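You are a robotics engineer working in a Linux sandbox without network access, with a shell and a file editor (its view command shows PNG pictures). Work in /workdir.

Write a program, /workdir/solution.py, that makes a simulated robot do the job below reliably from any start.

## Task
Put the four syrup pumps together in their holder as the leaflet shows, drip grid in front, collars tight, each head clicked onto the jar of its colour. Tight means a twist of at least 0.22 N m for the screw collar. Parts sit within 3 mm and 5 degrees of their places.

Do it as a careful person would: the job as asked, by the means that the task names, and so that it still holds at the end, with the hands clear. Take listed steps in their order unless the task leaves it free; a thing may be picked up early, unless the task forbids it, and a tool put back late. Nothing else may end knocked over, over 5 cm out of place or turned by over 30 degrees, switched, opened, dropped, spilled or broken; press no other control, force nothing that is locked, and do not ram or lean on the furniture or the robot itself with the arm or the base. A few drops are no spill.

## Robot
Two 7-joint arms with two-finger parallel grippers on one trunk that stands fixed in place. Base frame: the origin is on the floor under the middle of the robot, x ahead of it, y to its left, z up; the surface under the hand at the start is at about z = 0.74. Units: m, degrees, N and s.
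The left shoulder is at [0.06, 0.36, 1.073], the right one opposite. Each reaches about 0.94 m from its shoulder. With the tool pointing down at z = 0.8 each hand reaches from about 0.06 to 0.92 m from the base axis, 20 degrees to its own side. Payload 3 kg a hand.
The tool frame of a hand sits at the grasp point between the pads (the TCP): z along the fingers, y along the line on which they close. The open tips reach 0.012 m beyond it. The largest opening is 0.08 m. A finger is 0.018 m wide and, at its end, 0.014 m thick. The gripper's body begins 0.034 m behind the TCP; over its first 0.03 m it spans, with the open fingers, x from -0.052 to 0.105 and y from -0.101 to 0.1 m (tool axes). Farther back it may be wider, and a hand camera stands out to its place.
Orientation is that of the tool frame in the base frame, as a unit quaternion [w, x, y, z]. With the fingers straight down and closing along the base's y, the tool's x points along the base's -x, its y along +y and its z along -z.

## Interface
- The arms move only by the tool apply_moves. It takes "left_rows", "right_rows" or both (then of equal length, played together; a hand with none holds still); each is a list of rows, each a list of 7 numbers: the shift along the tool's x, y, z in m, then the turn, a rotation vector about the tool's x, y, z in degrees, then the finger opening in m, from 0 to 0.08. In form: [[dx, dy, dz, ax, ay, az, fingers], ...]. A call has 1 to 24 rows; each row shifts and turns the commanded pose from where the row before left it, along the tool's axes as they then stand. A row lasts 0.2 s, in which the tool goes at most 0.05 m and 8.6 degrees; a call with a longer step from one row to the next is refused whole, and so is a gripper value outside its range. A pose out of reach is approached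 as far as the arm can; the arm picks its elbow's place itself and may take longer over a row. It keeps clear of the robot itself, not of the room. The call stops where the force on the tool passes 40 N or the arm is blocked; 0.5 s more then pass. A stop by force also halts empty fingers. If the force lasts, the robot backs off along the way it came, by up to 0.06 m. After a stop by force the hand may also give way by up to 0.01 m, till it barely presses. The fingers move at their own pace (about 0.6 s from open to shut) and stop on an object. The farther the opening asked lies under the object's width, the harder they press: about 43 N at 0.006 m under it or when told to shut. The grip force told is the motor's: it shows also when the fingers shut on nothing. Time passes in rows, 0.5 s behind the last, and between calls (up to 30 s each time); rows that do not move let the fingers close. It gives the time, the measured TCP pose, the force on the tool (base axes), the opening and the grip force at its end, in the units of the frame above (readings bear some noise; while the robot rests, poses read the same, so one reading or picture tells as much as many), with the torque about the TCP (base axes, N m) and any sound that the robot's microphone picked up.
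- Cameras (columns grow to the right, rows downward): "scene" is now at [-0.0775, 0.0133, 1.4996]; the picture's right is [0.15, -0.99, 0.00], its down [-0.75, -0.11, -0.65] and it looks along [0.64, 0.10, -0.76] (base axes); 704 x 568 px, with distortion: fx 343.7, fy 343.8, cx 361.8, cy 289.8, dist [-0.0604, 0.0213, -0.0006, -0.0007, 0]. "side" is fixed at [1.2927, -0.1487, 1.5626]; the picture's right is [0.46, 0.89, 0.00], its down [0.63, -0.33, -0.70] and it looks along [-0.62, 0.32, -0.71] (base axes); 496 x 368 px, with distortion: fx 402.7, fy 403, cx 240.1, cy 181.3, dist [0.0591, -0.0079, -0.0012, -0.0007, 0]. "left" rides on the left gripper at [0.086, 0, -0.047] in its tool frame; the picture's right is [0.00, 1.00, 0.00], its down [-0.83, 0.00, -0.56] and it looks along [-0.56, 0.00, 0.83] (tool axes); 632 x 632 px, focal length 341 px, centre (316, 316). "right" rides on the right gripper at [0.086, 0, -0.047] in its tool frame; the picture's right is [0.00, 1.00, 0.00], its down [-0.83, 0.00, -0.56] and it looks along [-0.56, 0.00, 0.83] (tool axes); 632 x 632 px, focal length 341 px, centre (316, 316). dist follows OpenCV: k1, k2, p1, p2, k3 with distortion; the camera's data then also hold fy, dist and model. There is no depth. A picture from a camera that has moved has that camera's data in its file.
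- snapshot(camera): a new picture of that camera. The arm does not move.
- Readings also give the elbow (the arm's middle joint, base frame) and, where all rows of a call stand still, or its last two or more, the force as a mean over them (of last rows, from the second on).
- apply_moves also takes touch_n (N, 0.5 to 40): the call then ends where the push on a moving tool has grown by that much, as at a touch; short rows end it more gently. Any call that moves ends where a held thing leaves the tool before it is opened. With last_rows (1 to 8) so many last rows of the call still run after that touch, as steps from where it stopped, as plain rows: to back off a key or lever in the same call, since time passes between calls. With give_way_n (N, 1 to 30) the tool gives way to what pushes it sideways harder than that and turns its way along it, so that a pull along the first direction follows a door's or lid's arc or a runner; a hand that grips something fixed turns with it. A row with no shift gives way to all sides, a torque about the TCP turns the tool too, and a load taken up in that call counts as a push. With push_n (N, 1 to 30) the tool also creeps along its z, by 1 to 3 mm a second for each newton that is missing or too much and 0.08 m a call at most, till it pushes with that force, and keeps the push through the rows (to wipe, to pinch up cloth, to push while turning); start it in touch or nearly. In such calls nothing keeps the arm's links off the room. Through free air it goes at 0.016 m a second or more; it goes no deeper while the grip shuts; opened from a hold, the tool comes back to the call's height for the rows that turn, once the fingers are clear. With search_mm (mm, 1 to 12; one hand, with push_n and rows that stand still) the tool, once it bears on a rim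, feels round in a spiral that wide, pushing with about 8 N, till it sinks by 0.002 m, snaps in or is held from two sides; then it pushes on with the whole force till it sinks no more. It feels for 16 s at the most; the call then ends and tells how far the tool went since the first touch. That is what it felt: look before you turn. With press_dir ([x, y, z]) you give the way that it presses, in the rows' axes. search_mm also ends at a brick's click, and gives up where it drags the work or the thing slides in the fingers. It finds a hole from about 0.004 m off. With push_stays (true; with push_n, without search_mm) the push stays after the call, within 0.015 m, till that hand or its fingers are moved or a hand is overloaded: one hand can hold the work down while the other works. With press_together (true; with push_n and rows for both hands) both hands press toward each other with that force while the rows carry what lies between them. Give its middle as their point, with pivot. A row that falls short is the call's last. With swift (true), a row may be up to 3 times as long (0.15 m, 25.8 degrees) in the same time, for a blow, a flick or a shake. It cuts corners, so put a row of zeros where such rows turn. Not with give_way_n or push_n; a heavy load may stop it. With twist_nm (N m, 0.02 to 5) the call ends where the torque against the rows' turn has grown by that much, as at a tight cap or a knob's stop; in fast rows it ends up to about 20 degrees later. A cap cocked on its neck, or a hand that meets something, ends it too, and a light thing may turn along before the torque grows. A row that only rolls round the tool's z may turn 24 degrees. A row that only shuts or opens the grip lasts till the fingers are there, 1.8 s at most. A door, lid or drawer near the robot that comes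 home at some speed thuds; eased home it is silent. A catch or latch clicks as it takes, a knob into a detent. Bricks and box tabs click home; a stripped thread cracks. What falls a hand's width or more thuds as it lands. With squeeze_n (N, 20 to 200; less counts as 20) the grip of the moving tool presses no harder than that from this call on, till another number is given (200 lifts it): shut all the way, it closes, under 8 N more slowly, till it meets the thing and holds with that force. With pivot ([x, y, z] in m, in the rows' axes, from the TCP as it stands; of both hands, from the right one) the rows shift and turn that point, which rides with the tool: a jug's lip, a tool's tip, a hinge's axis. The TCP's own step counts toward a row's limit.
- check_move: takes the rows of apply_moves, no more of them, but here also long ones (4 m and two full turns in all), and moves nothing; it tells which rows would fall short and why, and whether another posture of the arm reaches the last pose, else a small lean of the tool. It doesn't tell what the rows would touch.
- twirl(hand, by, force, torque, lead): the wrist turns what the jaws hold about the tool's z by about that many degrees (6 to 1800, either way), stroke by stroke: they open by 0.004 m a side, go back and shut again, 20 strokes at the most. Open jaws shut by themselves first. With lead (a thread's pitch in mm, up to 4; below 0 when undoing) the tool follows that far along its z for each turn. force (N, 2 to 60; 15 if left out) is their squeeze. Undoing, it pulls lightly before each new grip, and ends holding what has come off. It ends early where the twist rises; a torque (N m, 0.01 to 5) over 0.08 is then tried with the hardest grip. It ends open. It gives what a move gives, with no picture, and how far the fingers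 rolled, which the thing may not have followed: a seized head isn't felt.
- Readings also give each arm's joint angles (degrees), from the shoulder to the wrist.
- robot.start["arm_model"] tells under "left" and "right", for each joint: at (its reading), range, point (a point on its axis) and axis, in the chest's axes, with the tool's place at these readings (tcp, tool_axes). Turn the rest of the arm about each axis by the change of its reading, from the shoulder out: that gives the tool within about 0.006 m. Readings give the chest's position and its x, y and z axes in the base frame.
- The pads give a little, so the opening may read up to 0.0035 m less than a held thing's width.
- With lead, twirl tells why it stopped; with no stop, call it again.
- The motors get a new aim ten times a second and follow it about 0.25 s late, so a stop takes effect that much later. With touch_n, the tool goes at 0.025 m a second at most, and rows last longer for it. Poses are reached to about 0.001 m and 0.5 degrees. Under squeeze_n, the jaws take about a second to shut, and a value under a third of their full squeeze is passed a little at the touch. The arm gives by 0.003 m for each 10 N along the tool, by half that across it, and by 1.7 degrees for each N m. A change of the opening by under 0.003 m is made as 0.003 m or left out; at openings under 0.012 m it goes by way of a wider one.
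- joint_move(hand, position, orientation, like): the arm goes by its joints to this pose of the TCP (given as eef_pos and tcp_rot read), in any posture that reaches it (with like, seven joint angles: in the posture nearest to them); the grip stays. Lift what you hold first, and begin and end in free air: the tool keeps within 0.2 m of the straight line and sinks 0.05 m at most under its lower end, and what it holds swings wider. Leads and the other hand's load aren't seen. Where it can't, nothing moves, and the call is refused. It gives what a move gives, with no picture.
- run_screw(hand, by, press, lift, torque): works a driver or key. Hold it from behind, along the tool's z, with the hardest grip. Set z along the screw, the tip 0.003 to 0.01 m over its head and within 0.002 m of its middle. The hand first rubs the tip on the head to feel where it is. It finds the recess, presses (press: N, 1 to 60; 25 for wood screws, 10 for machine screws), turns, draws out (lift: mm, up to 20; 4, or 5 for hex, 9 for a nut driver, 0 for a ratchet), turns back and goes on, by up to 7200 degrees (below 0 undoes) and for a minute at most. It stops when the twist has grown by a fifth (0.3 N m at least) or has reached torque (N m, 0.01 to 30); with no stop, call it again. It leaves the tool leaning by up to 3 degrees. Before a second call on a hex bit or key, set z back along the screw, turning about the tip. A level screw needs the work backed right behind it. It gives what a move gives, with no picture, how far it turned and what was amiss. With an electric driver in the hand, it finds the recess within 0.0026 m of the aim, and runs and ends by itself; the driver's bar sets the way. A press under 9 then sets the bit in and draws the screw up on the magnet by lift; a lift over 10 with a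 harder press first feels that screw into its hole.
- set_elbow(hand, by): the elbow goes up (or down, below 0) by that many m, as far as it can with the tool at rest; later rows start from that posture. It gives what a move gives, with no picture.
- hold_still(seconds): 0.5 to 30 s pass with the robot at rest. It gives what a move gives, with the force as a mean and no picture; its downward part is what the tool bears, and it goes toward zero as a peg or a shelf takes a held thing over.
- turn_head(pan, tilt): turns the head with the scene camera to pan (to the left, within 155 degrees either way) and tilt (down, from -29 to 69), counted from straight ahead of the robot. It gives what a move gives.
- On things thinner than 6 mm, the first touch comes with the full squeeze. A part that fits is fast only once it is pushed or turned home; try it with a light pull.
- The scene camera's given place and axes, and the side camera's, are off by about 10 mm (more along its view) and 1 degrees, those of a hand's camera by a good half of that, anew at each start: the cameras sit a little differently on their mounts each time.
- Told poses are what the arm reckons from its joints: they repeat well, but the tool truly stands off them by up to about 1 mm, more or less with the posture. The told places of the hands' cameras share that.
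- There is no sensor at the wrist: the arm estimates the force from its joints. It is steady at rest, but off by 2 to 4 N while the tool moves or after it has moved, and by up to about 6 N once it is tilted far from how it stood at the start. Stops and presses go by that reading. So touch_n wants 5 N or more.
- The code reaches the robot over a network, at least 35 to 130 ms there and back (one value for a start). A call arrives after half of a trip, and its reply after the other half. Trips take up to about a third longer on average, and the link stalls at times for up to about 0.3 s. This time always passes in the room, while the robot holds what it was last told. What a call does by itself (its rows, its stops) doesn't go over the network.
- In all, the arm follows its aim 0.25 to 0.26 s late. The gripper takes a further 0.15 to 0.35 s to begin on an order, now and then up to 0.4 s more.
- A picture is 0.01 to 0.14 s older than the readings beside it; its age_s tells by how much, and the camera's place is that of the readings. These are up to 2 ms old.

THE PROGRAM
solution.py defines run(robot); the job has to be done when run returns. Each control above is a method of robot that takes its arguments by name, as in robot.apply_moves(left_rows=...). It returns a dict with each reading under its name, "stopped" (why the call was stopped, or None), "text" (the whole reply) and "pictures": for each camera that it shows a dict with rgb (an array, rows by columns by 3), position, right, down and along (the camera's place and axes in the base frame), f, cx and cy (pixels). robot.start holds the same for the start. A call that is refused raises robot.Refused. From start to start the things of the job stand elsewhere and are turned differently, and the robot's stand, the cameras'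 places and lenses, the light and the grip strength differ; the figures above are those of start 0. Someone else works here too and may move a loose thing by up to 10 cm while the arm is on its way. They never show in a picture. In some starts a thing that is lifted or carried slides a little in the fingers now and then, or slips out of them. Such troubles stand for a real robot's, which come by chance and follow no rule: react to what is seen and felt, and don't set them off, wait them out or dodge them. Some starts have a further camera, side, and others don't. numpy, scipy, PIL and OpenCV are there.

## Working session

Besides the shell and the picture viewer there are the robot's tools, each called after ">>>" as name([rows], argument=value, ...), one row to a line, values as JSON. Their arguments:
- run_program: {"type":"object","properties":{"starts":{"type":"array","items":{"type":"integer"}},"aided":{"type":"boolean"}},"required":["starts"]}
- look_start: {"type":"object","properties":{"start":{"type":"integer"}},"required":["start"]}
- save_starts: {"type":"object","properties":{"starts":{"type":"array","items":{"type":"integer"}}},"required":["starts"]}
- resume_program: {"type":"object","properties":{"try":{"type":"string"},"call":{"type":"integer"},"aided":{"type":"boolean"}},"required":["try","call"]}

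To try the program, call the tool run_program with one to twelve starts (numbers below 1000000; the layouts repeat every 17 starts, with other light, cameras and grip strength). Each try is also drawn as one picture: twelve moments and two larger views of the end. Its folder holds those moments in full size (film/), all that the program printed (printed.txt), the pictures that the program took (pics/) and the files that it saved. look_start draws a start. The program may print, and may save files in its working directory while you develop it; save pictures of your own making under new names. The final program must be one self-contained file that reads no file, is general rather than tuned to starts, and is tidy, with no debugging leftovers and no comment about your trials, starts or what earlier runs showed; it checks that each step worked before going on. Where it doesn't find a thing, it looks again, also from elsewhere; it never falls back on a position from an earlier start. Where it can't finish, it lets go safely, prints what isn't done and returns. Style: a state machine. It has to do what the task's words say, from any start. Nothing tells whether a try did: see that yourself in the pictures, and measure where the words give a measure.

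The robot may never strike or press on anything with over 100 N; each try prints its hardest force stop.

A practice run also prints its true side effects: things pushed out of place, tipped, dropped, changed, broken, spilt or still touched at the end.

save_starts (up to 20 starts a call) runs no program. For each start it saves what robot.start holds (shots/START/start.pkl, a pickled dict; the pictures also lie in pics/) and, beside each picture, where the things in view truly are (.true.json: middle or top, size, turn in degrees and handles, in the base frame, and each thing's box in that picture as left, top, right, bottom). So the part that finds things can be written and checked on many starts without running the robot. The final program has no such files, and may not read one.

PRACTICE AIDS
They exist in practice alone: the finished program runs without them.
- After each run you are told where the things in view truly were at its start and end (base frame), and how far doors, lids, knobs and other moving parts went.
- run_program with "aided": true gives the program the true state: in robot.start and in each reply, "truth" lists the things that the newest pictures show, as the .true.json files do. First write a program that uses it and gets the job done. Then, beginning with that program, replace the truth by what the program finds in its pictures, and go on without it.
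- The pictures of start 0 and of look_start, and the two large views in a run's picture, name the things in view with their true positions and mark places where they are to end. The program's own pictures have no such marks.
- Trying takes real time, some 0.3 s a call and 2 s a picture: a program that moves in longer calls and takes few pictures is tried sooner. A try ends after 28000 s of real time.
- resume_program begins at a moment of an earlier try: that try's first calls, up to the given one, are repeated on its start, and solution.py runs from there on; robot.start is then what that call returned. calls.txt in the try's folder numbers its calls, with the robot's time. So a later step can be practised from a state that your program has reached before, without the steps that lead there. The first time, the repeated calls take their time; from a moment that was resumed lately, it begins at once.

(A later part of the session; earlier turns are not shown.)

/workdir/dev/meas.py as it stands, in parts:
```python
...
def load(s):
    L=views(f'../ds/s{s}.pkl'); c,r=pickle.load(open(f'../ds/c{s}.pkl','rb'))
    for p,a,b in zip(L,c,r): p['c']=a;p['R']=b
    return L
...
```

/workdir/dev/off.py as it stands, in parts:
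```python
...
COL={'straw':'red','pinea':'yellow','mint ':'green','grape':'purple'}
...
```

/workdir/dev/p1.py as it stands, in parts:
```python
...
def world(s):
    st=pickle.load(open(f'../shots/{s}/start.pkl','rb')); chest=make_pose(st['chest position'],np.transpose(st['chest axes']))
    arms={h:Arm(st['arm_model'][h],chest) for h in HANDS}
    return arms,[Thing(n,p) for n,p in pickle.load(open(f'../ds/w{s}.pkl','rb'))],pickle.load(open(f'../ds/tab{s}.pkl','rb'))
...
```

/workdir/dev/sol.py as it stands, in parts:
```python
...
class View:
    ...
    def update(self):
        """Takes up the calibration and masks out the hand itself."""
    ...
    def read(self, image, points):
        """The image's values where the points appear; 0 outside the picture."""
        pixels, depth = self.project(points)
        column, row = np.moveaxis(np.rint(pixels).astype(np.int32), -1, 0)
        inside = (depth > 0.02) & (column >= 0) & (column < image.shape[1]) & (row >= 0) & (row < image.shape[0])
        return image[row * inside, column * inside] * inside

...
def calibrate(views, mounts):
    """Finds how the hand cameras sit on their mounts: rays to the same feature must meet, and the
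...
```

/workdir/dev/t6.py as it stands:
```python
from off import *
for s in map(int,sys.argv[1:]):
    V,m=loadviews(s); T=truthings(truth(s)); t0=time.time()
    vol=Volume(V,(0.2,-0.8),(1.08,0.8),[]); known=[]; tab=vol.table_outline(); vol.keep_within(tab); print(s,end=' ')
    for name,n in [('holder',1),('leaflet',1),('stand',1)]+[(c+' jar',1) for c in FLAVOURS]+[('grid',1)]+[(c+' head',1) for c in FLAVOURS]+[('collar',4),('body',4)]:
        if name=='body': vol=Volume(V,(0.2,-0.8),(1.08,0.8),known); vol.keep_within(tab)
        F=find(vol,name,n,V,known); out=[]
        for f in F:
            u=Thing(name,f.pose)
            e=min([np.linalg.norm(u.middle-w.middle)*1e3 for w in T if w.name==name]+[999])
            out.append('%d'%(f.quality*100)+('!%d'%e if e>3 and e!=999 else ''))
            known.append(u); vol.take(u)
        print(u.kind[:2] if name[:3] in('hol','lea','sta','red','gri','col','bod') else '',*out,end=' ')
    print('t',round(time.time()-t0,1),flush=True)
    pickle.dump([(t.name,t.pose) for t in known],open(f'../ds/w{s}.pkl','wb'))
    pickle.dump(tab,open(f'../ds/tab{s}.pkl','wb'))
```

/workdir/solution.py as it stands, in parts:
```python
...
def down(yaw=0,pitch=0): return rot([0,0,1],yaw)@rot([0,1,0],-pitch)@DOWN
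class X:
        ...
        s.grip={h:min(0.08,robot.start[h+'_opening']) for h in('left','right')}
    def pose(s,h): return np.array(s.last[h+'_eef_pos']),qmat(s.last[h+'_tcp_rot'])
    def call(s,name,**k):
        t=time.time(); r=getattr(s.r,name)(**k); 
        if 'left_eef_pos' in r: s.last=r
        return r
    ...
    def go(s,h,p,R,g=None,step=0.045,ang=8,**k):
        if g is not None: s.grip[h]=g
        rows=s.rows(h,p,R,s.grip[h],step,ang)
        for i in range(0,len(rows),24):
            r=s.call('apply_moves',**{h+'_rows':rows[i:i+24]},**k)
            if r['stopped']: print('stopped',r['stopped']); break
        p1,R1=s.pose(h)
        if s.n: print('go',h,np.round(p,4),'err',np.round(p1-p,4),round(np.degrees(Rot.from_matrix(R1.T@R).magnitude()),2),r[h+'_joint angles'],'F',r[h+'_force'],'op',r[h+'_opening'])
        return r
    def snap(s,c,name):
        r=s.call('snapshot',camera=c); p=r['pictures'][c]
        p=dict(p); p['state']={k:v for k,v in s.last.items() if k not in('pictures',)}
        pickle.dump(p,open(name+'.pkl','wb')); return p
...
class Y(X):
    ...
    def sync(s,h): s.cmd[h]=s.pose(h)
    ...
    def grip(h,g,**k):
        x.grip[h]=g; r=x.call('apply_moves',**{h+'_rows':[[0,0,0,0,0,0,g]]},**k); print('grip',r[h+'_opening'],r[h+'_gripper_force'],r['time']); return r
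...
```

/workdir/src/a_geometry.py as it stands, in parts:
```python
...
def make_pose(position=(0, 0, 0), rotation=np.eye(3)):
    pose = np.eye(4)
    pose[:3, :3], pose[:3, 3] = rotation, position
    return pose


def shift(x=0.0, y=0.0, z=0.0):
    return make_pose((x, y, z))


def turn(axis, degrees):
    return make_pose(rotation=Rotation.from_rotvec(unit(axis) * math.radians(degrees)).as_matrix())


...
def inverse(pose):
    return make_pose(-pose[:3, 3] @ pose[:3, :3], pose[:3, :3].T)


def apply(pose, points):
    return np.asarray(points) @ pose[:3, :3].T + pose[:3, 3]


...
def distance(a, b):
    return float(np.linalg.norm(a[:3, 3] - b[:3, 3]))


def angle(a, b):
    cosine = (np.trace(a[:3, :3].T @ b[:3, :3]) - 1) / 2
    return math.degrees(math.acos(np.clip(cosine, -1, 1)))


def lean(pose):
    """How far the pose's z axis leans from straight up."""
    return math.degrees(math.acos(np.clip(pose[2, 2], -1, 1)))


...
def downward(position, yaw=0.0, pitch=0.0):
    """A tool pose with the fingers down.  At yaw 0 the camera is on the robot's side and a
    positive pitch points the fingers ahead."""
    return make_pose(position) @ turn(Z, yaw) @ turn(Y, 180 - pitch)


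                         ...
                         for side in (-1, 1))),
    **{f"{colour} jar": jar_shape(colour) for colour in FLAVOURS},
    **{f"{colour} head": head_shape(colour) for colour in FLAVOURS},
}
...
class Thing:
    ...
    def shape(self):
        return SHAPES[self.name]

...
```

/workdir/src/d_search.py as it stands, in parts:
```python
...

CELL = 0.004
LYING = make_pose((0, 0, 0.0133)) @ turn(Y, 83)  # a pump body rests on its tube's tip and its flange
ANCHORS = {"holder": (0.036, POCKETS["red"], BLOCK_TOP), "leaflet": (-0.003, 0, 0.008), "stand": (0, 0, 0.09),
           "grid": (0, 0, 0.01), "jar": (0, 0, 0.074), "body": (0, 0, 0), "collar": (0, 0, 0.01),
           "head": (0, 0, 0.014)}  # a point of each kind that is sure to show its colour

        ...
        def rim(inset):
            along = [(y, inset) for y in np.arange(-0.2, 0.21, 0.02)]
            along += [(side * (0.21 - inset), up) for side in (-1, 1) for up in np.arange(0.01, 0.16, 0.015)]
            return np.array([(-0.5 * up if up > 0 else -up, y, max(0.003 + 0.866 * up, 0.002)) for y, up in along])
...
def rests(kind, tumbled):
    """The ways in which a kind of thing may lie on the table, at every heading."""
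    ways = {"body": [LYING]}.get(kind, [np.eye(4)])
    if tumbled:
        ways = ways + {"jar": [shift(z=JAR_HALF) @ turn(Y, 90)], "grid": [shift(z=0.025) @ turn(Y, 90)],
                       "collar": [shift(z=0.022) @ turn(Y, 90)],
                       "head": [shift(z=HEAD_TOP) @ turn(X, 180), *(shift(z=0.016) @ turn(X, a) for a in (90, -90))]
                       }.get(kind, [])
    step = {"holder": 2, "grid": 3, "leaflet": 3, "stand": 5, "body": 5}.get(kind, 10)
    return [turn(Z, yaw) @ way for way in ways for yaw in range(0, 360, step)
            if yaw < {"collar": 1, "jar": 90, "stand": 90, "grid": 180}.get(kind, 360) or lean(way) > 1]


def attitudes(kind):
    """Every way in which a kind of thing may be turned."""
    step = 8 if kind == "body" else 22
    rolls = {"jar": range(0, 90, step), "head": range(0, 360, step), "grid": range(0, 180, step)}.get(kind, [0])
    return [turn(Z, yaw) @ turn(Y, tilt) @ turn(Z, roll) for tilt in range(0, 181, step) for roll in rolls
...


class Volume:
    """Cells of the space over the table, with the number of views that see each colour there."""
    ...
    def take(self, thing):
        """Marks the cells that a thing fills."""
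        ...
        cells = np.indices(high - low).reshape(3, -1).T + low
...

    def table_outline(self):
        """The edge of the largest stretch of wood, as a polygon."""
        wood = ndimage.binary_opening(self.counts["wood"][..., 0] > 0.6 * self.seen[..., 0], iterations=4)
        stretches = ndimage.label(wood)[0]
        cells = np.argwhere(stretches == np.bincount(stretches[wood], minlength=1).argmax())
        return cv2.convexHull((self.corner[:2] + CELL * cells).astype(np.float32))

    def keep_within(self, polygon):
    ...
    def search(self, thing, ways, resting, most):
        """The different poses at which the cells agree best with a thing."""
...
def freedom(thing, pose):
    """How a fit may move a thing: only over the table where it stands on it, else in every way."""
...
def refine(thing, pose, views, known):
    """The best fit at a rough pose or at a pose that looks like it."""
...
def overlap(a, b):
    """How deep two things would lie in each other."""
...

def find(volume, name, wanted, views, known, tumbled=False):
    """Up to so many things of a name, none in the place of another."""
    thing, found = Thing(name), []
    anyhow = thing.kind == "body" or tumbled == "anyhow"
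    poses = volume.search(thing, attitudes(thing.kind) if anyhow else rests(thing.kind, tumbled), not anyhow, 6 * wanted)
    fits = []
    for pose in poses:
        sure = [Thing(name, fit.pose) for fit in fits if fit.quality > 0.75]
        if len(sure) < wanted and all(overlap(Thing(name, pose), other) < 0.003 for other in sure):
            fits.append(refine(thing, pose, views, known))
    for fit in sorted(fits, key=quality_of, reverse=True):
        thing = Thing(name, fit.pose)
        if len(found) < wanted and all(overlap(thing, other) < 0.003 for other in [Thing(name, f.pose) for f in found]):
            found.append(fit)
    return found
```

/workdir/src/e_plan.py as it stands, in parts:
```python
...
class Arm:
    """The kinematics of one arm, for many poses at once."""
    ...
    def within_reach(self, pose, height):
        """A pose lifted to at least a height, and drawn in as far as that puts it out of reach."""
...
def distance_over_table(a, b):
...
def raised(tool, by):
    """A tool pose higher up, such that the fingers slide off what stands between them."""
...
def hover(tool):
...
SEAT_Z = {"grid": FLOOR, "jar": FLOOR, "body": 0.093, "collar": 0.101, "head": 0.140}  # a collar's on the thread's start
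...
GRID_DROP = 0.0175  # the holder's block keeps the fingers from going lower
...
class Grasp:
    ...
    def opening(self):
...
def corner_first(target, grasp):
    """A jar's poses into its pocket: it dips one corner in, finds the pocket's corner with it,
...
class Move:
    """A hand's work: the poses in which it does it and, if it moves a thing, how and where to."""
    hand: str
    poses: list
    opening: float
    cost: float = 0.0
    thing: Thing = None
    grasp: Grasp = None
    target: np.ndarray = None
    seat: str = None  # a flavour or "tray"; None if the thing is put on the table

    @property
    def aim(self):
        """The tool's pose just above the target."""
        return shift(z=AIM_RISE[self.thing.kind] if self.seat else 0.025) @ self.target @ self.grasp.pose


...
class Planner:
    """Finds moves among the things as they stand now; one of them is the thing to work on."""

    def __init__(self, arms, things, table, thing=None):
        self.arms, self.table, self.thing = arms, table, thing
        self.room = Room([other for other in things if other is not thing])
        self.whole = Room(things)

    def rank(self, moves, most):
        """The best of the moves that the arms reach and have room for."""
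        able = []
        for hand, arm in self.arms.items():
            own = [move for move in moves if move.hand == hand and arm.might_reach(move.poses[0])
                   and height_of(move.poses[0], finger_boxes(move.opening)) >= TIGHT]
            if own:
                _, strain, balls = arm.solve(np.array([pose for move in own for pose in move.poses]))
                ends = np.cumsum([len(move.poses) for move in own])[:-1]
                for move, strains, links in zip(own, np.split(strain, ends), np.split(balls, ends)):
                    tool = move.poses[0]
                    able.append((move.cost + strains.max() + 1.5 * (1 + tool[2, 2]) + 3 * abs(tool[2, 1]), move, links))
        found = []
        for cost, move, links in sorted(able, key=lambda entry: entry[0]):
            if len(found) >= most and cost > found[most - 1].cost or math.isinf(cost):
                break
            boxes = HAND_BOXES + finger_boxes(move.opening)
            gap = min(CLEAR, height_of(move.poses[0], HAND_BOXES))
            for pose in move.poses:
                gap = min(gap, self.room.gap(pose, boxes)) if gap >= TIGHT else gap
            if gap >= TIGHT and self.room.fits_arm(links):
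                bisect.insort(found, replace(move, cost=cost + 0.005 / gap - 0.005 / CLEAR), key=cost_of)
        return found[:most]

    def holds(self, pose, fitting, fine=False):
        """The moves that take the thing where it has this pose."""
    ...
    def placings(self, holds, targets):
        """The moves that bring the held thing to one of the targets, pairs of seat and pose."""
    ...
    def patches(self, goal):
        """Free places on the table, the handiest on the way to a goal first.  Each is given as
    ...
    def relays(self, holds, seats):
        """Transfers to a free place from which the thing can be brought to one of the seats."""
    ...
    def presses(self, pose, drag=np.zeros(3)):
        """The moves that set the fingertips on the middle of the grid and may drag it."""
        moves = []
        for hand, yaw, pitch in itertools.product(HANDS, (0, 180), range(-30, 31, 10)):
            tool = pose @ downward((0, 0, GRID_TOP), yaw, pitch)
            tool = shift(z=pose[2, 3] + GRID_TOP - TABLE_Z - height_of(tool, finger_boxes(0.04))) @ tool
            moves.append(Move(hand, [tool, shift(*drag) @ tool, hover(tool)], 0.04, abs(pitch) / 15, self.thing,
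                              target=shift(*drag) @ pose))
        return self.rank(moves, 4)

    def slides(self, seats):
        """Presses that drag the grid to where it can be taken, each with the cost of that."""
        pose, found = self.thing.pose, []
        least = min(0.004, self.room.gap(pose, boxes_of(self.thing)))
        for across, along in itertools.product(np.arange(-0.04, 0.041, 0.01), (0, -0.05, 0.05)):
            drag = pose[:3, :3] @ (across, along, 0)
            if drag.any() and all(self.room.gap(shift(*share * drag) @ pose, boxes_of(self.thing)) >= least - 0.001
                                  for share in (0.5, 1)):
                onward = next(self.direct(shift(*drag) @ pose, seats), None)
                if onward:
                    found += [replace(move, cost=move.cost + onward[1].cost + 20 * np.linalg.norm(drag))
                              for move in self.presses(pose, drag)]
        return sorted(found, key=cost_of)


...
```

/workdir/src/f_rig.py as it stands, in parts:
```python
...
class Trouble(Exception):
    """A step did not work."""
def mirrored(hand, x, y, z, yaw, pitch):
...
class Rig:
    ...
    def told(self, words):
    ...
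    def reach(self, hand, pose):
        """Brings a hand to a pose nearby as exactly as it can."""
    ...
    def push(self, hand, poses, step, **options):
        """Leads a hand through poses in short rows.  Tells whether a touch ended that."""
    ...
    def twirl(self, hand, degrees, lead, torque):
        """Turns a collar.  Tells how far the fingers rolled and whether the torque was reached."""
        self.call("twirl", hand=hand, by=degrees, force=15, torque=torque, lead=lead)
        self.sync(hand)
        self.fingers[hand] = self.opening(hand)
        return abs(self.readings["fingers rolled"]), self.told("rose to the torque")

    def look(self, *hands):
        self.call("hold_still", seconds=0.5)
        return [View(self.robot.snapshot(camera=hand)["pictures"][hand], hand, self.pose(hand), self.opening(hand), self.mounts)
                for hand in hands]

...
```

```bash
cd /workdir; python - <<'EOF'
import re
p='src/d_search.py'; s=open(p).read()
i=s.index('def find(volume')
s=s[:i]+'''def find(volume, name, wanted, views, known):
    """The poses of up to so many things of a name.  It looks for them upright, then tumbled,
    then lying anyhow, and trusts each of these less than the one before."""
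    thing, fits, found = Thing(name), [], []
    searches = [(rests(thing.kind, False), True)] * (thing.kind != "body")
    if thing.kind not in FIXTURES:
        searches += [(rests(thing.kind, True), True)] * (thing.kind != "body") + [(attitudes(thing.kind), False)]

    def apart(pose, others):
        return len(others) < wanted and all(overlap(Thing(name, pose), Thing(name, other.pose)) < 0.003 for other in others)

    for doubt, (ways, resting) in enumerate(searches):
        for pose in volume.search(thing, ways, resting, 6 * wanted):
            if apart(pose, [fit for fit in found if fit.quality > 0.75]):
                fit = refine(thing, pose, views, known)
                fits.append(replace(fit, quality=fit.quality - 0.05 * doubt))
                found = []
                for fit in sorted(fits, key=quality_of, reverse=True):
                    found += [fit] * apart(fit.pose, found)
        if len(found) == wanted and found[-1].quality > LEAST_QUALITY[thing.kind] + 0.12:
            break
    return [fit for fit in found if fit.quality > LEAST_QUALITY[thing.kind]]
'''
s=s.replace('''CELL = 0.004
''','''CELL = 0.004
FIXTURES = ("holder", "leaflet", "stand")
LEAST_QUALITY = {"holder": 0.35, "leaflet": 0.35, "stand": 0.4, "grid": 0.45, "jar": 0.36, "body": 0.52, "collar": 0.52,
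                 "head": 0.45}
''')
s=s.replace('''    ways = {"body": [LYING]}.get(kind, [np.eye(4)])
''','''    ways = [np.eye(4)]
''').replace('''"stand": 5, "body": 5}''','''"stand": 5}''')
open(p,'w').write(s)

p='src/e_plan.py'; s=open(p).read()
s=s.replace('''    def __init__(self, arms, things, table, thing=None):
        self.arms, self.table, self.thing = arms, table, thing
''','''    def __init__(self, arms, things, table, thing=None, failed=()):
        self.arms, self.table, self.thing, self.failed = arms, table, thing, failed
''')
s=s.replace('''                    able.append((move.cost + strains.max() + 1.5 * (1 + tool[2, 2]) + 3 * abs(tool[2, 1]), move, links))
''','''                    cost = move.cost + strains.max() + 1.5 * (1 + tool[2, 2]) + 3 * abs(tool[2, 1])
                    cost += sum(1.5 for other in self.failed if other.hand == hand
                                and distance(other.poses[0], tool) < 0.012 and angle(other.poses[0], tool) < 25)
                    able.append((cost, move, links))
''')
s=s.replace('''    def slides(self, seats):''','''    def twists(self, pose):
        """The moves that take a collar on its jar and leave room to turn it either way."""
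        moves = []
        for hand, side, askew in itertools.product(HANDS, (90, -90), (0, -15, 15)):
            tool = pose @ downward((0, 0, COLLAR_TOP + 0.005), side + askew)
            poses = [tool, *(tool @ turn(Z, by) for by in (-65, -35, 35, 65)), raised(tool, 0.03), hover(tool)]
            moves.append(Move(hand, poses, 0.058, abs(askew) / 10, self.thing))
        return self.rank(moves, 1)

    def slides(self, seats):''')
s=s.replace('''            moves.append(Move(hand, [tool, shift(*drag) @ tool, hover(tool)], 0.04, abs(pitch) / 15, self.thing,
                              target=shift(*drag) @ pose))''','''            poses = [tool, shift(*drag) @ tool, raised(tool, 0.03), hover(tool)]
            moves.append(Move(hand, poses, 0.04, abs(pitch) / 15, self.thing, target=shift(*drag) @ pose))''')
s=s.replace('''    """A hand's work: the poses in which it does it and, if it moves a thing, how and where to."""''','''    """A hand's work on a thing.  Its poses begin with the one at the thing and end with those
    from which the hand comes down.  A move that sets the thing down has a target."""''')
open(p,'w').write(s)
EOF
cat > src/g_job.py <<'EOF'


# ---------------------------------------------------------------- the job

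STEPS = ("grid", "jar", "body", "collar", "head")  # the leaflet's order
BASES = {"body": "jar", "collar": "body", "head": "body"}  # what a part is lined up with
NAMES = (*FIXTURES, *(f"{colour} jar" for colour in FLAVOURS), "grid", *(f"{colour} head" for colour in FLAVOURS),
         *["collar"] * 4, *["body"] * 4)  # in the order in which they are looked for
AREA = (0.2, -0.8), (1.08, 0.8)
THREAD = 0.006  # how far a collar screws down
TORQUE, LEAST_TORQUE = 0.35, 0.28  # N m; a little of it is lost as the fingers open
GIVE = 0.00025  # how far the arm yields to a newton
MOST_TROUBLES, MOST_MOVES = 25, 90


class State(enum.Enum):
    SURVEY, CHOOSE, PICK, CARRY, AIM, FIT, RELEASE, SLIDE, SETTLE, TIGHTEN, CLICK, RECOVER, FINISH, END = range(14)


class Job:
    """The state machine.  Each state has the method of its name, which gives the next state or
    raises Trouble."""

    def __init__(self, robot):
        self.rig = Rig(robot)
        chest = make_pose(robot.start["chest position"], np.transpose(robot.start["chest axes"]))
        self.arms = {hand: Arm(robot.start["arm_model"][hand], chest) for hand in HANDS}
        self.things = [Thing(name) for name in NAMES]
        self.holder, self.table = self.things[0], None
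        self.seats = {}  # the seat of each part that is in it
        self.fast = set()  # the parts that have settled, are tight or have clicked
        self.move = self.placing = None  # what a hand works on, and where it is to set that down
        self.loaded = self.calibrated = self.inspected = False
        self.failed, self.troubles, self.moves, self.slides, self.misses = [], 0, 0, 0, 0

    def run(self):
        state = State.SURVEY
        while state is not State.END:
            try:
                state = getattr(self, state.name.lower())()
            except Trouble as trouble:
                print(f"{state.name.lower()}: {trouble}")
                self.troubles += 1
                if state is State.FINISH:
                    state = State.END
                else:
                    state = State.FINISH if self.troubles > MOST_TROUBLES + 2 else State.RECOVER
        undone = self.undone()
        print("Not done: " + ", ".join(undone) if undone else "The four pumps stand finished in their holder.")

    # ------------------------------------------------------------ what is known

    def known(self, but=None):
        return [thing for thing in self.things if thing.pose is not None and thing is not but]

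    def loose(self, kind):
        return [thing for thing in self.things if thing.kind == kind and thing not in self.seats]

    def seated(self, kind, seat):
        return next((thing for thing, own in self.seats.items() if thing.kind == kind and own == seat), None)

    def unfastened(self):
        return [thing for thing in self.seats if thing.kind in ("grid", "collar", "head") and thing not in self.fast]

    def undone(self):
        return ([f"{thing.name} not fitted" for kind in STEPS for thing in self.loose(kind)]
                + [f"{thing.name} not fast" for thing in self.unfastened()])

    def seat_pose(self, kind, seat):
        pose = self.holder.pose @ (shift(TRAY_MIDDLE, 0, FLOOR) if kind == "grid" else shift(0, POCKETS[seat], SEAT_Z[kind]))
        base = self.seated(BASES.get(kind), seat)
        return shift(*(base.pose - pose)[:2, 3]) @ pose if base else pose

    def free_seats(self, thing):
        seats = {"grid": ["tray"], "body": FLAVOURS, "collar": FLAVOURS}.get(thing.kind, thing.name.split()[:1])
        return [(seat, self.seat_pose(thing.kind, seat)) for seat in seats if not self.seated(thing.kind, seat)]

    def planner(self, thing=None):
        return Planner(self.arms, self.known(), self.table, thing, self.failed)

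    def in_the_way(self, thing, kind):
        """Whether a part for a later step lies on the holder or on a part of this step, or is a
        pump body that has to be laid out anew and may be harder to get at behind the jars."""
        points = apply(inverse(self.holder.pose) @ thing.pose, thing.shape.cloud)
        if ((abs(points[:, 0] - 0.032) < 0.072) & (abs(points[:, 1]) < 0.183)).any():
            return True
        lowered = Thing(thing.name, shift(z=-0.004) @ thing.pose)
        return (any(other.pose is not None and overlap(lowered, other) > 0 for other in self.loose(kind))
                or thing.kind == "body" and not self.planner(thing).holds(thing.pose, True))

    # ------------------------------------------------------------ looking

    def locate(self, views):
        """Checks the parts that are in their seats and finds everything else afresh."""
        for thing in list(self.seats):
            if not self.sits(thing, views):
                print(f"The {thing.name} is not in its seat.")
                del self.seats[thing]
                self.fast.discard(thing)
        for thing in self.things[1:]:
            thing.pose = thing.pose if thing in self.seats else None
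        volume = None
        for name in dict.fromkeys(NAMES):
            lost = [thing for thing in self.things if thing.name == name and thing.pose is None]
            if lost:
                if volume is None or name == "body":
                    volume = Volume(views, *AREA, self.known())
                    self.table = volume.table_outline() if self.table is None else self.table
                    volume.keep_within(self.table)
                for thing, fit in zip(lost, find(volume, name, len(lost), views, self.known())):
                    thing.pose = fit.pose
                    volume.take(thing)

    def sits(self, thing, views):
        """Whether the views agree that a part is in its seat.  Notes where exactly it is."""
        fit = fit_outline(thing, thing.pose, views, self.known(thing), (0.003, 0.003, 0.003, 3, 3, 3))
        if fit.count < 30 * len(views) ** 0.5:
            return True
        off = inverse(self.seat_pose(thing.kind, self.seats[thing])) @ fit.pose
        height = off[2, 3] + THREAD * (thing.kind == "collar" and thing in self.fast)
        if thing.kind in ("jar", "body") and fit.quality > 0.4:
            thing.pose = shift(*(fit.pose - thing.pose)[:2, 3]) @ thing.pose
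        if thing in self.unfastened():
            return fit.quality > 0.25 and np.linalg.norm(off[:2, 3]) < 0.012 and height < 0.016
        return fit.quality > 0.25 and np.linalg.norm(off[:2, 3]) < 0.005 and height < 0.004 and lean(off) < 5

    def sight(self, thing, view):
        """Takes up a loose thing's pose from a view close by."""
        fit = fit_outline(thing, thing.pose, [view], self.known(thing), np.array(freedom(thing, thing.pose)) / 3)
        if fit.quality < 0.35:
            raise Trouble(f"the {thing.name} is no longer where it was")
        thing.pose = fit.pose

    def watch(self, view, but):
        """Makes sure that the loose things near a hand are still in their places."""
        for thing in self.known(but):
            if thing not in self.seats and thing.kind not in FIXTURES and distance_over_table(thing.pose, view.tool) < 0.2:
                fit = fit_outline(thing, thing.pose, [view], self.known(thing), np.zeros(6), (0.003,))
                if fit.count > 30 and fit.quality < 0.1:
                    raise Trouble(f"a {thing.name} nearby has moved")

    def check_grip(self):
        if not -0.004 < self.rig.opening(self.move.hand) - self.move.grasp.width < 0.004:
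            raise Trouble(f"the fingers do not hold the {self.move.thing.name}")

    def check_load(self):
        """Takes up how the part now sits between the fingers, and gives the view that shows it."""
        move, thing = self.move, self.move.thing
        self.check_grip()
        view, = self.rig.look(move.hand)
        spin_of = 3 if thing.kind == "head" else 0.5
        fit = fit_outline(thing, view.tool @ inverse(move.grasp.pose), [view], self.known(thing),
                          (0.004, 0.0003, 0.004, spin_of, 6, spin_of), frame=view.tool)
        if fit.quality < 0.3:
            raise Trouble(f"the {thing.name} is not seen between the fingers")
        move.grasp = self.placing.grasp = replace(move.grasp, pose=inverse(fit.pose) @ view.tool)
        thing.pose = fit.pose
        return view

    # ------------------------------------------------------------ moving

    def travel(self, hand, end, opening):
        legs = self.planner().way(hand, self.rig.pose(hand), end, opening)
        if legs is None:
            raise Trouble(f"the {hand} hand has no free way")
        self.rig.fingers[hand] = opening
        self.follow(hand, legs, EMPTY)

    def follow(self, hand, legs, pace):
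        for leg in legs:
            if distance(leg[0], leg[-1]) > 0.001 or angle(leg[0], leg[-1]) > 0.5:
                self.rig.follow(hand, leg[1:], pace)

    def park(self, hand):
        place = mirrored(hand, *PARK)
        if distance(self.rig.pose(hand), place) > 0.01:
            self.travel(hand, place, self.rig.fingers[hand])

    def go_over(self):
        """Brings the hand over the thing of its move, with the other hand out of the way."""
        self.inspected = False
        self.park(next(hand for hand in HANDS if hand != self.move.hand))
        self.travel(self.move.hand, self.move.poses[-1], self.move.opening)

    def close_in(self):
        """Comes down to just above a loose thing, looking on the way.  Tells whether the move
        still suits it."""
        move, thing = self.move, self.move.thing
        planned = thing.pose
        self.go_over()
        for last in (False, True):
            before, (view,) = thing.pose, self.rig.look(move.hand)
            self.sight(thing, view)
            self.watch(view, thing)
            if np.linalg.norm(apply(thing.pose - planned, thing.shape.corners), axis=1).max() > 0.004:
                return False
            move.poses = [thing.pose @ inverse(before) @ pose for pose in move.poses]
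            if not last:
                self.descend(move.poses[-2])
        return True

    def descend(self, pose):
        """Lowers the open hand by feel."""
        hand = self.move.hand
        self.rig.sync(hand)
        if self.rig.push(hand, [pose], 0.004, touch_n=8) and distance(self.rig.pose(hand), pose) > 0.003:
            raise Trouble("the fingers met something")

    def lower(self, depth, touch, step=0.002):
        """Lowers the held part to so far under its target, or till it touches.  Gives how far it
        then is above the target."""
        hand, tool = self.move.hand, self.placing.target @ self.move.grasp.pose
        self.rig.push(hand, [shift(z=-depth) @ tool], step, touch_n=touch)
        return self.rig.pose(hand)[2, 3] - tool[2, 3]

    def withdraw(self):
        """Lifts the open hand off a thing, to where it can look at it."""
        hand = self.move.hand
        self.rig.sync(hand)
        tool = self.rig.pose(hand)
        self.rig.follow(hand, [raised(tool, 0.03), self.arms[hand].within_reach(raised(tool, 0.03), hover(tool)[2, 3])], SLOW)

    def touch_top(self, depth):
        """Sets the fingertips on the thing.  Gives how much higher than expected that happens."""
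        hand, tool = self.move.hand, self.move.poses[0]
        self.descend(shift(z=0.012) @ tool)
        self.rig.push(hand, [shift(z=-depth) @ tool], 0.001, touch_n=6)
        return self.rig.pose(hand)[2, 3] - tool[2, 3]

    def drag(self, shifts):
        """Presses the fingertips on the thing under them and moves them through level shifts."""
        hand = self.move.hand
        pressed = shift(z=-0.003) @ self.rig.pose(hand)
        self.rig.push(hand, [pressed, *(shift(*by) @ pressed for by in shifts)], 0.0015)

    # ------------------------------------------------------------ the states

    def survey(self):
        if self.holder.pose is not None:
            for hand in HANDS:
                self.park(hand)
        views = []
        for offset in (0, 0.05, 0.1):
            views += self.rig.survey(offset)
            self.calibrated = self.calibrated or calibrate(views, self.rig.mounts) < 1.5
            self.locate(views)
            if self.calibrated and all(thing.pose is not None for thing in self.things if thing.kind != "stand"):
                break
        self.inspected = True
        return State.FINISH if self.holder.pose is None else State.CHOOSE

    def choose(self):
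        self.move = self.placing = None
        self.moves, self.misses = self.moves + 1, 0
        if self.moves > MOST_MOVES:
            return State.FINISH
        for thing in self.unfastened():
            return self.choose_fastening(thing)
        kind = next((kind for kind in STEPS if self.loose(kind)), None)
        if kind is None:
            return State.FINISH if self.inspected else State.SURVEY
        later = [thing for step in STEPS[STEPS.index(kind) + 1:] for thing in self.loose(step) if thing.pose is not None]
        parts = [thing for thing in self.loose(kind) if thing.pose is not None]
        transfer = self.relay(thing for thing in later if self.in_the_way(thing, kind))
        if not transfer:
            direct = [next(self.planner(thing).direct(thing.pose, self.free_seats(thing)), None) for thing in parts]
            transfer = min(filter(None, direct), key=lambda pair: pair[1].cost, default=None)
            if kind == "grid" and parts and self.slides < 3 and (not transfer or transfer[1].cost > 5.5):
                for self.move in self.planner(parts[0]).slides(self.free_seats(parts[0])):
                    return State.SLIDE
        transfer = transfer or self.relay(parts)
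        if not transfer:
            print(f"No {kind} can be taken.")
            return State.FINISH if self.inspected else State.SURVEY
        self.move, self.placing = transfer
        return State.PICK

    def relay(self, things):
        """A transfer that lays one of the things in a free place."""
        for thing in things:
            planner, found = self.planner(thing), []
            for fine in (False, True) if thing.kind == "body" else (False,):
                if not found or found[0][0].cost > 3:
                    found += itertools.islice(planner.relays(planner.holds(thing.pose, False, fine), self.free_seats(thing)), 1)
            if found:
                return min(found, key=lambda pair: pair[0].cost)
        return None

    def choose_fastening(self, thing):
        planner, pose = self.planner(thing), self.seat_pose(thing.kind, self.seats[thing])
        state = {"grid": State.SETTLE, "collar": State.TIGHTEN, "head": State.CLICK}[thing.kind]
        for self.move in planner.twists(pose) if state is State.TIGHTEN else planner.presses(pose):
            return state
        raise Trouble(f"no hand gets at the {thing.name}")

    def pick(self):
        move = self.move
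        if not self.close_in():
            return State.CHOOSE
        self.descend(move.poses[0])
        self.rig.reach(move.hand, move.poses[0])
        self.rig.grip(move.hand, 0)
        self.check_grip()
        self.loaded = True
        self.rig.follow(move.hand, [move.poses[1]], SLOW)
        self.check_load()
        return State.CARRY

    def carry(self):
        if not self.carry_to([(self.placing.seat, self.placing.target)]):
            raise Trouble(f"the {self.move.thing.name} cannot be brought there as it is held")
        return State.AIM

    def carry_to(self, targets):
        move, planner = self.move, self.planner(self.move.thing)
        for placing in planner.placings([move], targets):
            legs = planner.way(move.hand, self.rig.pose(move.hand), placing.aim, placing.opening, move.grasp)
            if legs:
                self.placing = placing
                self.follow(move.hand, legs, LOADED)
                return True
        return False

    def aim(self):
        placing, thing = self.placing, self.move.thing
        base = self.seated(BASES.get(thing.kind), placing.seat)
        for _ in range(3):
            self.rig.follow(placing.hand, [placing.aim], SLOW)
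            view = self.check_load()
            self.watch(view, thing)
            if base:
                fit = fit_outline(base, base.pose, [view], self.known(base), (0.002, 0.002, 0.0003, 0, 0, 0), (0.004, 0.003, 0.002, 0.001))
                if fit.quality > 0.35:
                    base.pose = shift(*(fit.pose - base.pose)[:2, 3]) @ base.pose
                    placing.target = shift(*(base.pose - placing.target)[:2, 3]) @ placing.target
            if angle(placing.aim, view.tool) > 12:
                return State.CARRY
            if distance(placing.aim, view.tool) < 0.002 and angle(placing.aim, view.tool) < 2:
                break
        return State.FIT

    def fit(self):
        """Each miss is followed by a new look and a try a little to one side."""
        placing, kind = self.placing, self.move.thing.kind
        aside = 0.0012 * (self.misses > 1) * turn(Z, 137 * self.misses)[:3, 0]
        placing.target = shift(*aside) @ placing.target
        self.rig.reach(placing.hand, placing.aim)
        if placing.seat is None:
            fitted = self.lower(0.001, 6) < 0.004
        elif kind == "grid":
            fitted = self.lower(-GRID_DROP, 8, 0.004) < GRID_DROP + 0.003
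        elif kind == "jar":
            fitted = self.fit_jar()
        elif kind == "head":
            fitted = self.lower(0, 6) < 0.0115 and self.press_head()
        else:
            fitted = self.lower(-0.014, 6, 0.003) < 0.016 and self.lower(0.004, 7, 0.0015) < 0.0025
        if fitted:
            return State.RELEASE
        placing.target = shift(*-aside) @ placing.target
        self.rig.follow(placing.hand, [placing.aim], SLOW)
        self.misses += 1
        if self.misses > (7 if placing.seat else 0):
            raise Trouble(f"the {self.move.thing.name} does not go home")
        return State.AIM

    def fit_jar(self):
        hand = self.move.hand
        poses = [pose @ self.move.grasp.pose for pose in corner_first(self.placing.target, self.move.grasp)]
        self.rig.follow(hand, poses[:1], SLOW)
        if self.rig.push(hand, poses[1:2], 0.003, touch_n=8):
            return False
        self.rig.push(hand, poses[2:], 0.002)
        return self.lower(0.003, 10, 0.003) < 0.003

    def press_head(self):
        hand = self.move.hand
        self.lower(0.008, 30, 0.001)
        if self.rig.told("snap"):
            self.fast.add(self.move.thing)
        self.rig.push(hand, [shift(z=GIVE * max(0, self.rig.readings[f"{hand}_force"][2])) @ self.rig.commanded[hand]], 0.002)
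        return True

    def release(self):
        placing, thing = self.placing, self.move.thing
        self.rig.grip(placing.hand, placing.opening)
        self.loaded, thing.pose = False, placing.target
        if placing.seat:
            self.seats[thing] = placing.seat
        self.withdraw()
        view, = self.rig.look(placing.hand)
        if not placing.seat:
            self.sight(thing, view)
        elif not self.sits(thing, [view]):
            raise Trouble(f"the {thing.name} does not seem to sit right")
        return State.CHOOSE

    def slide(self):
        """Drags the grid over the table, to where the fingers get round it."""
        move, thing = self.move, self.move.thing
        if not self.close_in():
            return State.CHOOSE
        self.slides += 1
        if abs(self.touch_top(0.004)) > 0.003:
            raise Trouble("the grid's top is not felt")
        way = (move.poses[1] - move.poses[0])[:3, 3]
        self.drag([way])
        self.withdraw()
        view, = self.rig.look(move.hand)
        thing.pose = max((fit_outline(thing, shift(*share * way) @ thing.pose, [view], self.known(thing), freedom(thing, thing.pose))
                          for share in np.linspace(0, 1, 6)), key=quality_of).pose
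        return State.CHOOSE

    def settle(self):
        """Feels whether the grid is down in its tray, and rubs it in where it rests on a rim."""
        front, along = self.holder.pose[:3, :2].T
        self.go_over()
        for width in (0.003, 0.005, 0.008, 0):
            if self.touch_top(0.003) < 0.002:
                self.fast.add(self.move.thing)
                self.withdraw()
                return State.CHOOSE
            if width:
                back = -0.6 * width * front
                self.drag([back, back + width * along, back - width * along, -width * along - back / 2, width * along])
                self.rig.follow(self.move.hand, [shift(z=0.008) @ self.rig.pose(self.move.hand)], SLOW)
                self.rig.follow(self.move.hand, [shift(z=0.014) @ self.move.poses[0]], SLOW)
        del self.seats[self.move.thing]
        raise Trouble("the grid does not go down into its tray")

    def tighten(self):
        move, collar = self.move, self.move.thing
        lowest, rolled, tight = move.poses[0][2, 3] - 0.0045, 0, False
        self.go_over()
        self.descend(move.poses[0])
        self.rig.reach(move.hand, move.poses[0])
        while not tight and rolled < 2000:
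            room = self.rig.pose(move.hand)[2, 3] - lowest
            more, tight = self.rig.twirl(move.hand, 360, float(np.clip(1000 * room, 0.01, 3)), TORQUE if rolled < 1400 else LEAST_TORQUE)
            rolled += max(more, 60)
        self.withdraw()
        if tight:
            self.fast.add(collar)
            collar.pose = shift(z=-THREAD) @ self.seat_pose("collar", self.seats[collar])
        if not tight or not self.sits(collar, self.rig.look(move.hand)):
            self.fast.discard(collar)
            raise Trouble("the collar is not down and tight")
        return State.CHOOSE

    def click(self):
        """Presses a head home with the shut fingers."""
        move = self.move
        self.go_over()
        self.touch_top(0.002)
        self.rig.push(move.hand, [shift(z=-0.012) @ move.poses[0]], 0.001, touch_n=30)
        heard = self.rig.told("snap")
        self.withdraw()
        self.fast.add(move.thing)
        if not self.sits(move.thing, self.rig.look(move.hand)) and not heard:
            self.fast.discard(move.thing)
            raise Trouble(f"the {move.thing.name} does not click")
        return State.CHOOSE

    def recover(self):
        """Sets down what the hand still holds, frees the hand and looks at everything anew."""
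        move, loaded, self.loaded = self.move, self.loaded, False
        if move:
            self.failed.append(move)
            if loaded and self.rig.opening(move.hand) > max(0.001, move.grasp.width - 0.006):
                self.set_down()
            self.rig.grip(move.hand, max(move.opening, self.rig.opening(move.hand) + 0.008))
            if self.rig.pose(move.hand)[2, 3] < move.poses[-1][2, 3] + 0.1:
                self.withdraw()
            self.move = None
        return State.FINISH if self.troubles > MOST_TROUBLES else State.SURVEY

    def set_down(self):
        """Lowers the held part onto a free place or, failing that, onto where it was taken."""
        move, hand = self.move, self.move.hand
        self.rig.follow(hand, [shift(z=0.03) @ self.rig.pose(hand)], SLOW)
        if any(map(self.carry_to, itertools.islice(self.planner(move.thing).patches(move.thing.middle), 8))):
            self.lower(0.004, 6)
        else:
            self.rig.follow(hand, [shift(z=OVERHEAD_Z - 0.1 - self.rig.pose(hand)[2, 3]) @ self.rig.pose(hand)], LOADED)
            self.rig.follow(hand, [shift(z=OVERHEAD_Z - 0.1 - move.poses[0][2, 3]) @ move.poses[0]], LOADED)
            self.rig.push(hand, [move.poses[0]], 0.004, touch_n=6)

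    def finish(self):
        if self.holder.pose is not None:
            for hand in HANDS:
                self.park(hand)
        return State.END


def run(robot):
    Job(robot).run()
EOF
cat > dev/instr.py <<'EOF'


# ================= development instrumentation
import pickle as _pk, time as _tm, base64 as _b64, zlib as _zl
np.set_printoptions(precision=4, suppress=True, linewidth=200)
class _Dev: calls=0; log=open('log.txt','w'); views=[]; state=''; states={}; truth={}
def L(*a): print(_Dev.calls,*a,file=_Dev.log,flush=True)
class _Robot:
    def __init__(s,r): s._r=r; s.start=r.start; s.Refused=r.Refused
    def __getattr__(s,n):
        f=getattr(s._r,n)
        def g(**k):
            r=f(**k); _Dev.calls+=1
            if n=='snapshot':
                p=dict(r['pictures'][k['camera']]); p['rgb']=cv2.imencode('.jpg',p['rgb'],[cv2.IMWRITE_JPEG_QUALITY,97,cv2.IMWRITE_JPEG_SAMPLING_FACTOR,cv2.IMWRITE_JPEG_SAMPLING_FACTOR_444])[1]
                j=_Dev.job; h=k['camera']
                _pk.dump(dict(call=_Dev.calls,state=_Dev.state,hand=h,pic=p,tool=j.rig.pose(h),opening=j.rig.opening(h),truth=r.get('truth'),mounts=dict(j.rig.mounts),
                   things=[(t.name,t.pose) for t in j.things],thing=j.things.index(j.move.thing) if j.move else None,grasp=j.move.grasp.pose if j.move and j.move.grasp else None),_Dev.vf); _Dev.vf.flush()
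                _Dev.truth=r.get('truth')
            elif n!='hold_still':
                hs=[h for h in HANDS if h+'_rows' in k or k.get('hand')==h]
                if len(hs)==1:
                    h=hs[0]; heard=[l[:70] for l in r['text'].split('\n') if l.startswith(('heard','fingers rolled','note','short')) or 'stopped' in l and 'None' not in l]
                    L('   ',n[:5],h[0],len(k.get(h+'_rows',[])),'T%s'%k.get('touch_n','') if 'touch_n' in k else '',r[h+'_eef_pos'],r[h+'_force'],r[h+'_opening'],[round(a) for a in r[h+'_joint angles']],*heard)
            return r
        return g
def _tp(t):
    n=t['name']; c=np.array(t['centre']); yaw=t['yaw']; COL={'straw':'red','pinea':'yellow','mint ':'green','grape':'purple'}
    if 'jar' in n: return COL[n[:5]]+' jar',c
    if 'head' in n: return n.split()[0]+' head',c
    return next((k for k in ('collar','grid','body') if k in n),n),c
_fo=fit_outline
def fit_outline(thing,pose,views,others,freedom,*a,**k):
    f=_fo(thing,pose,views,others,freedom,*a,**k)
    import sys; who=sys._getframe(1).f_code.co_name
    if who in('sight','sits','check_load','aim') or who=='watch' and f.count>20 and f.quality<0.35:
        fr=k.get('frame'); fr=make_pose(apply(pose,thing.shape.middle)) if fr is None else fr; d=inverse(fr)@f.pose@inverse(pose)@fr
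        m=apply(f.pose,thing.shape.middle); e=[c-m for n,c in map(_tp,_Dev.truth or []) if n==thing.name]
        L('  #',who,thing.name,'q%.2f n%d'%(f.quality,f.count),(d[:3,3]*1e3).round(1),Rotation.from_matrix(d[:3,:3]).as_rotvec(True).round(1),'err %s'%(min(e,key=np.linalg.norm)*1e3).round(1) if e else '')
    return f
_find=find
def find(volume,name,*a):
    r=_find(volume,name,*a); L('  # find',name,[(round(f.quality,2),*f.pose[:3,3].round(3).tolist(),round(lean(f.pose))) for f in r]); return r
def _wrap(name):
    f=getattr(Job,name)
    def g(s):
        _Dev.state=name; m=s.move; t0=_tm.process_time()
        d={k:v for k,v in s.__dict__.items() if k!='rig'}; d['rig']=(s.rig.mounts,s.rig.commanded,s.rig.fingers)
        _Dev.states[_Dev.calls,name]=_pk.dumps(_plain(d)); _pk.dump(_Dev.states,open('states.pkl','wb'))
        L(name.upper(),'t%.0f'%s.rig.readings['time'],*([m.hand,m.thing.name] if m and name!='choose' else []))
        try: r=f(s)
        except Trouble as e: L('!!! TROUBLE',e); raise
        if name=='choose' and s.move:
            m=s.move; t=m.poses[0]; L('  plan',r.name,m.hand,m.thing.name,t[:3,3].round(3),'lean%.0f c%.1f'%(180-lean(t),m.cost),*([(m.grasp.pose[:3,3]*1e3).round(),'skew' if m.grasp.swing is not None else '',s.placing.seat,'c%.1f'%s.placing.cost] if s.placing else []),'cpu%.0f'%(_tm.process_time()-t0))
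        if STOP and STOP(s,name,r): print('dev stop'); return State.END
        return r
    setattr(Job,name,g)
def _plain(o,memo=None):
    memo={} if memo is None else memo
    if id(o) in memo: return memo[id(o)]
    if isinstance(o,(Thing,Move,Grasp,Arm)):
        r=memo[id(o)]={'__c':type(o).__name__}; r.update({k:_plain(v,memo) for k,v in o.__dict__.items()}); return r
    if isinstance(o,dict): return {'__d':[(_plain(k,memo),_plain(v,memo)) for k,v in o.items()]}
    if isinstance(o,set): return {'__s':[_plain(v,memo) for v in o]}
    if isinstance(o,(list,tuple)): return type(o)(_plain(v,memo) for v in o)
    return o
def _unplain(o,memo):
    if isinstance(o,dict):
        if id(o) in memo: return memo[id(o)]
        if '__c' in o:
            r=memo[id(o)]=object.__new__(globals()[o['__c']]); r.__dict__.update({k:_unplain(v,memo) for k,v in o.items() if k!='__c'}); return r
        if '__s' in o: return {_unplain(v,memo) for v in o['__s']}
        return {_unplain(k,memo):_unplain(v,memo) for k,v in o['__d']}
    if isinstance(o,(list,tuple)): return type(o)(_unplain(v,memo) for v in o)
    return o
for _s in State:
    if _s is not State.END: _wrap(_s.name.lower())
STOP=None; RESUME=None; HOOK=None
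def run(robot):
    robot=_Robot(robot); _Dev.vf=open('views.pkl','wb'); t0=_tm.time()
    if RESUME:
        _Dev.calls,first,blob=RESUME; j=_Dev.job=object.__new__(Job); d=_unplain(_pk.loads(_zl.decompress(_b64.b64decode(blob))),{})
        if 'left_eef_pos' not in robot.start: robot.start=robot._r.hold_still(seconds=0.5); _Dev.calls+=1
        mounts,cmd,fing=d.pop('rig'); j.__dict__.update(d); j.rig=Rig(robot); j.rig.mounts,j.rig.commanded,j.rig.fingers=mounts,cmd,fing
        sv=j.survey
        def once(): del j.survey; return State[first.upper()]
        j.survey=once
    else: j=_Dev.job=Job(robot)
    if HOOK: HOOK(j)
    j.run(); print('calls',_Dev.calls,'t %.0f real %.0f cpu %.0f'%(j.rig.readings['time'],_tm.time()-t0,_tm.process_time()))
EOF
cat > dev/mk.py <<'EOF'
# mk.py [clean] | [run call state] [extra.py]
import sys,glob,pickle,base64,zlib
src=''.join(open(f).read() for f in sorted(glob.glob('/workdir/src/?_*.py'))); a=sys.argv[1:]
if a[:1]!=['clean']:
    src+=open('/workdir/dev/instr.py').read()
    if a and a[0].isdigit():
        d=glob.glob('/workdir/runs/%03d_*'%int(a[0]))[0]; S=pickle.load(open(d+'/states.pkl','rb'))
        src+='RESUME=(%d,%r,%r)\n'%(int(a[1]),a[2],base64.b64encode(zlib.compress(S[int(a[1]),a[2]])).decode()); a=a[3:]; print(d)
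    for f in a: src+=open(f).read() if f.endswith('.py') else f+'\n'
open('/workdir/solution.py','w').write(src); compile(src,'s','exec')
EOF
cd dev; python mk.py && python -c "import off" && sed -i 's/out=\[\]$/out=[]/' t6.py && (python t6.py 0 2 4 6 8 10 12 14 16 > /tmp/o1.txt & python t6.py 1 3 5 7 9 11 13 15 > /tmp/o2.txt; wait; cat /tmp/o1.txt /tmp/o2.txt)
```

```text
0 ho 87 le 81 st 97 ja 76  82  55  62 gr 73 he 92  85  90  77 co 97 94 89 85 bo 86 83 78 75 t 17.7
2 ho 93 le 96 st 90 ja 74  69  75  59 gr 83 he 95  87  93  85 co 97 94 88 83 bo 85 82 81 80 t 17.8
4 ho 92 le 89 st 84 ja 79  73  76  74 gr 78 he 95  93  89  86 co 96 88 87 85 bo 87 85 83 75 t 17.6
6 ho 88 le 97 st 91 ja 74  72  61  66 gr 87 he 95  86  94  86 co 98 91 88 87 bo 91 87 84 75 t 21.1
8 ho 88 le 95 st 92 ja 81  77  66  69 gr 89 he 94  84  91  85 co 87 83 81 78 bo 89 88 74 72 t 27.1
10 ho 87 le 76 st 87 ja 73  78  70  71 gr 79 he 91  78  88  89 co 87 86 81 81 bo 92 88 81 75 t 19.7
12 ho 91 le 96 st 92 ja 67  66  66  62 gr 79 he 94  84  86  84 co 92 92 90 85 bo 83 83 79 76 t 20.4
14 ho 85 le 95 st 89 ja 80  78  75  74 gr 76 he 92  75  90  87 co 93 89 87 85 bo 92 83 83 75 t 17.2
16 ho 86 le 93 st 89 ja 78  61  67  73 gr 72 he 97  86  94  96 co 96 90 89 83 bo 87 87 84 82 t 20.5
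1 ho 85 le 94 st 91 ja 60  70  69  64 gr 77 he 96  87  93  90 co 90 88 86 81 bo 89 88 85 77 t 18.9
3 ho 85 le 94 st 90 ja 72  73  58  64 gr 80 he 96  87  87  94 co 93 89 89 88 bo 89 87 86 73 t 25.4
5 ho 86 le 96 st 92 ja 80  65  56  59 gr 81 he 93  81  94  75 co 95 88 84 78 bo 90 87 84 81 t 23.8
7 ho 85 le 93 st 90 ja 77  80  63  69 gr 80 he 93  86  86  92 co 89 89 87 86 bo 89 88 84 83 t 18.1
9 ho 75 le 93 st 91 ja 76  75  49  66 gr 75 he 88  88  87  90 co 97 90 89 72 bo 89 83 83 75 t 20.1
11 ho 84 le 96 st 91 ja 70  68  67  74 gr 87 he 96  94  92  91 co 91 88 83 83 bo 90 89 87 80 t 21.8
13 ho 91 le 97 st 83 ja 81  78  75  70 gr 80 he 97  88  94  93 co 92 89 88 87 bo 92 82 79 78 t 18.9
15 ho 91 le 92 st 92 ja 66  66  70  62 gr 77 he 93  89  91  90 co 91 88 86 80 bo 96 86 85 83 t 22.8
```

>>> run_program(starts=[7], aided=true)

```text
start 7: the program ran to its end; ended at 427 s after 268 calls; force stops 1, the hardest at 40 N; side effects: none; picture: runs/022_start7/film.png
truly, at the start (base frame, m): drip grid middle [0.752, 0.006, 0.75], turned -89.0 degrees; strawberry syrup jar middle [0.79, 0.235, 0.792], turned 72.0 degrees; pump body middle [0.49, 0.014, 0.752], turned 167.0 degrees; pineapple syrup jar middle [0.77, 0.318, 0.792], turned -83.0 degrees; pump body middle [0.467, -0.26, 0.752], turned 116.0 degrees; mint syrup jar middle [0.801, 0.475, 0.792], turned -53.0 degrees; pump body middle [0.833, -0.025, 0.752], turned -17.0 degrees; grape syrup jar middle [0.684, 0.404, 0.792], turned -92.0 degrees; pump body middle [0.828, -0.31, 0.752], turned 17.0 degrees; screw collar middle [0.573, -0.152, 0.749], turned 69.0 degrees; red pump head middle [0.474, 0.289, 0.754], turned -54.0 degrees; screw collar middle [0.593, -0.309, 0.749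], turned 27.0 degrees; yellow pump head middle [0.464, 0.447, 0.754], turned -63.0 degrees; screw collar middle [0.524, -0.433, 0.749], turned 147.0 degrees; green pump head middle [0.628, 0.295, 0.754], turned -81.0 degrees; screw collar middle [0.605, -0.393, 0.749], turned -89.0 degrees
truly, at the end (base frame, m): drip grid middle [0.584, 0.05, 0.754], turned -90.0 degrees; strawberry syrup jar middle [0.655, 0.186, 0.796], turned 90.0 degrees; pump body middle [0.49, 0.014, 0.752], turned 167.0 degrees; pineapple syrup jar middle [0.656, 0.095, 0.796], turned -90.0 degrees; pump body middle [0.467, -0.26, 0.752], turned 116.0 degrees; mint syrup jar middle [0.801, 0.475, 0.792], turned -53.0 degrees; pump body middle [0.45, 0.148, 0.753], turned -40.0 degrees; grape syrup jar middle [0.762, 0.025, 0.792], turned -88.0 degrees; pump body middle [0.828, -0.31, 0.753], turned 17.0 degrees; screw collar middle [0.459, -0.137, 0.749], turned 70.0 degrees; red pump head middle [0.474, 0.289, 0.754], turned -54.0 degrees; screw collar middle [0.593, -0.309, 0.749], turned 27.0 degrees; yellow pump head middle [0.464, 0.447, 0.754], turned -63.0 degrees; screw collar middle [0.524, -0.433, 0.749], turned 147.0 degrees; green pump head middle [0.628, 0.295, 0.754], turned -81.0 degrees; screw collar middle [0.605, -0.393, 0.749], turned -89.0 degrees
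fit: the hand was stopped: stopped in row 7 (left hand): the force on the tool passed its limit at 40 N (the readings are from after the stop); the commanded pose is now the measured one
The grid is not in its seat.
No grid can be taken.
Not done: grid not fitted, green jar not fitted, purple jar not fitted, body not fitted, body not fitted, body not fitted, body not fitted, collar not fitted, collar not fitted, collar not fitted, collar not fitted, red head not fitted, yellow head not fitted, green head not fitted, purple head not fitted
calls 268 t 427 real 407 cpu 60
```

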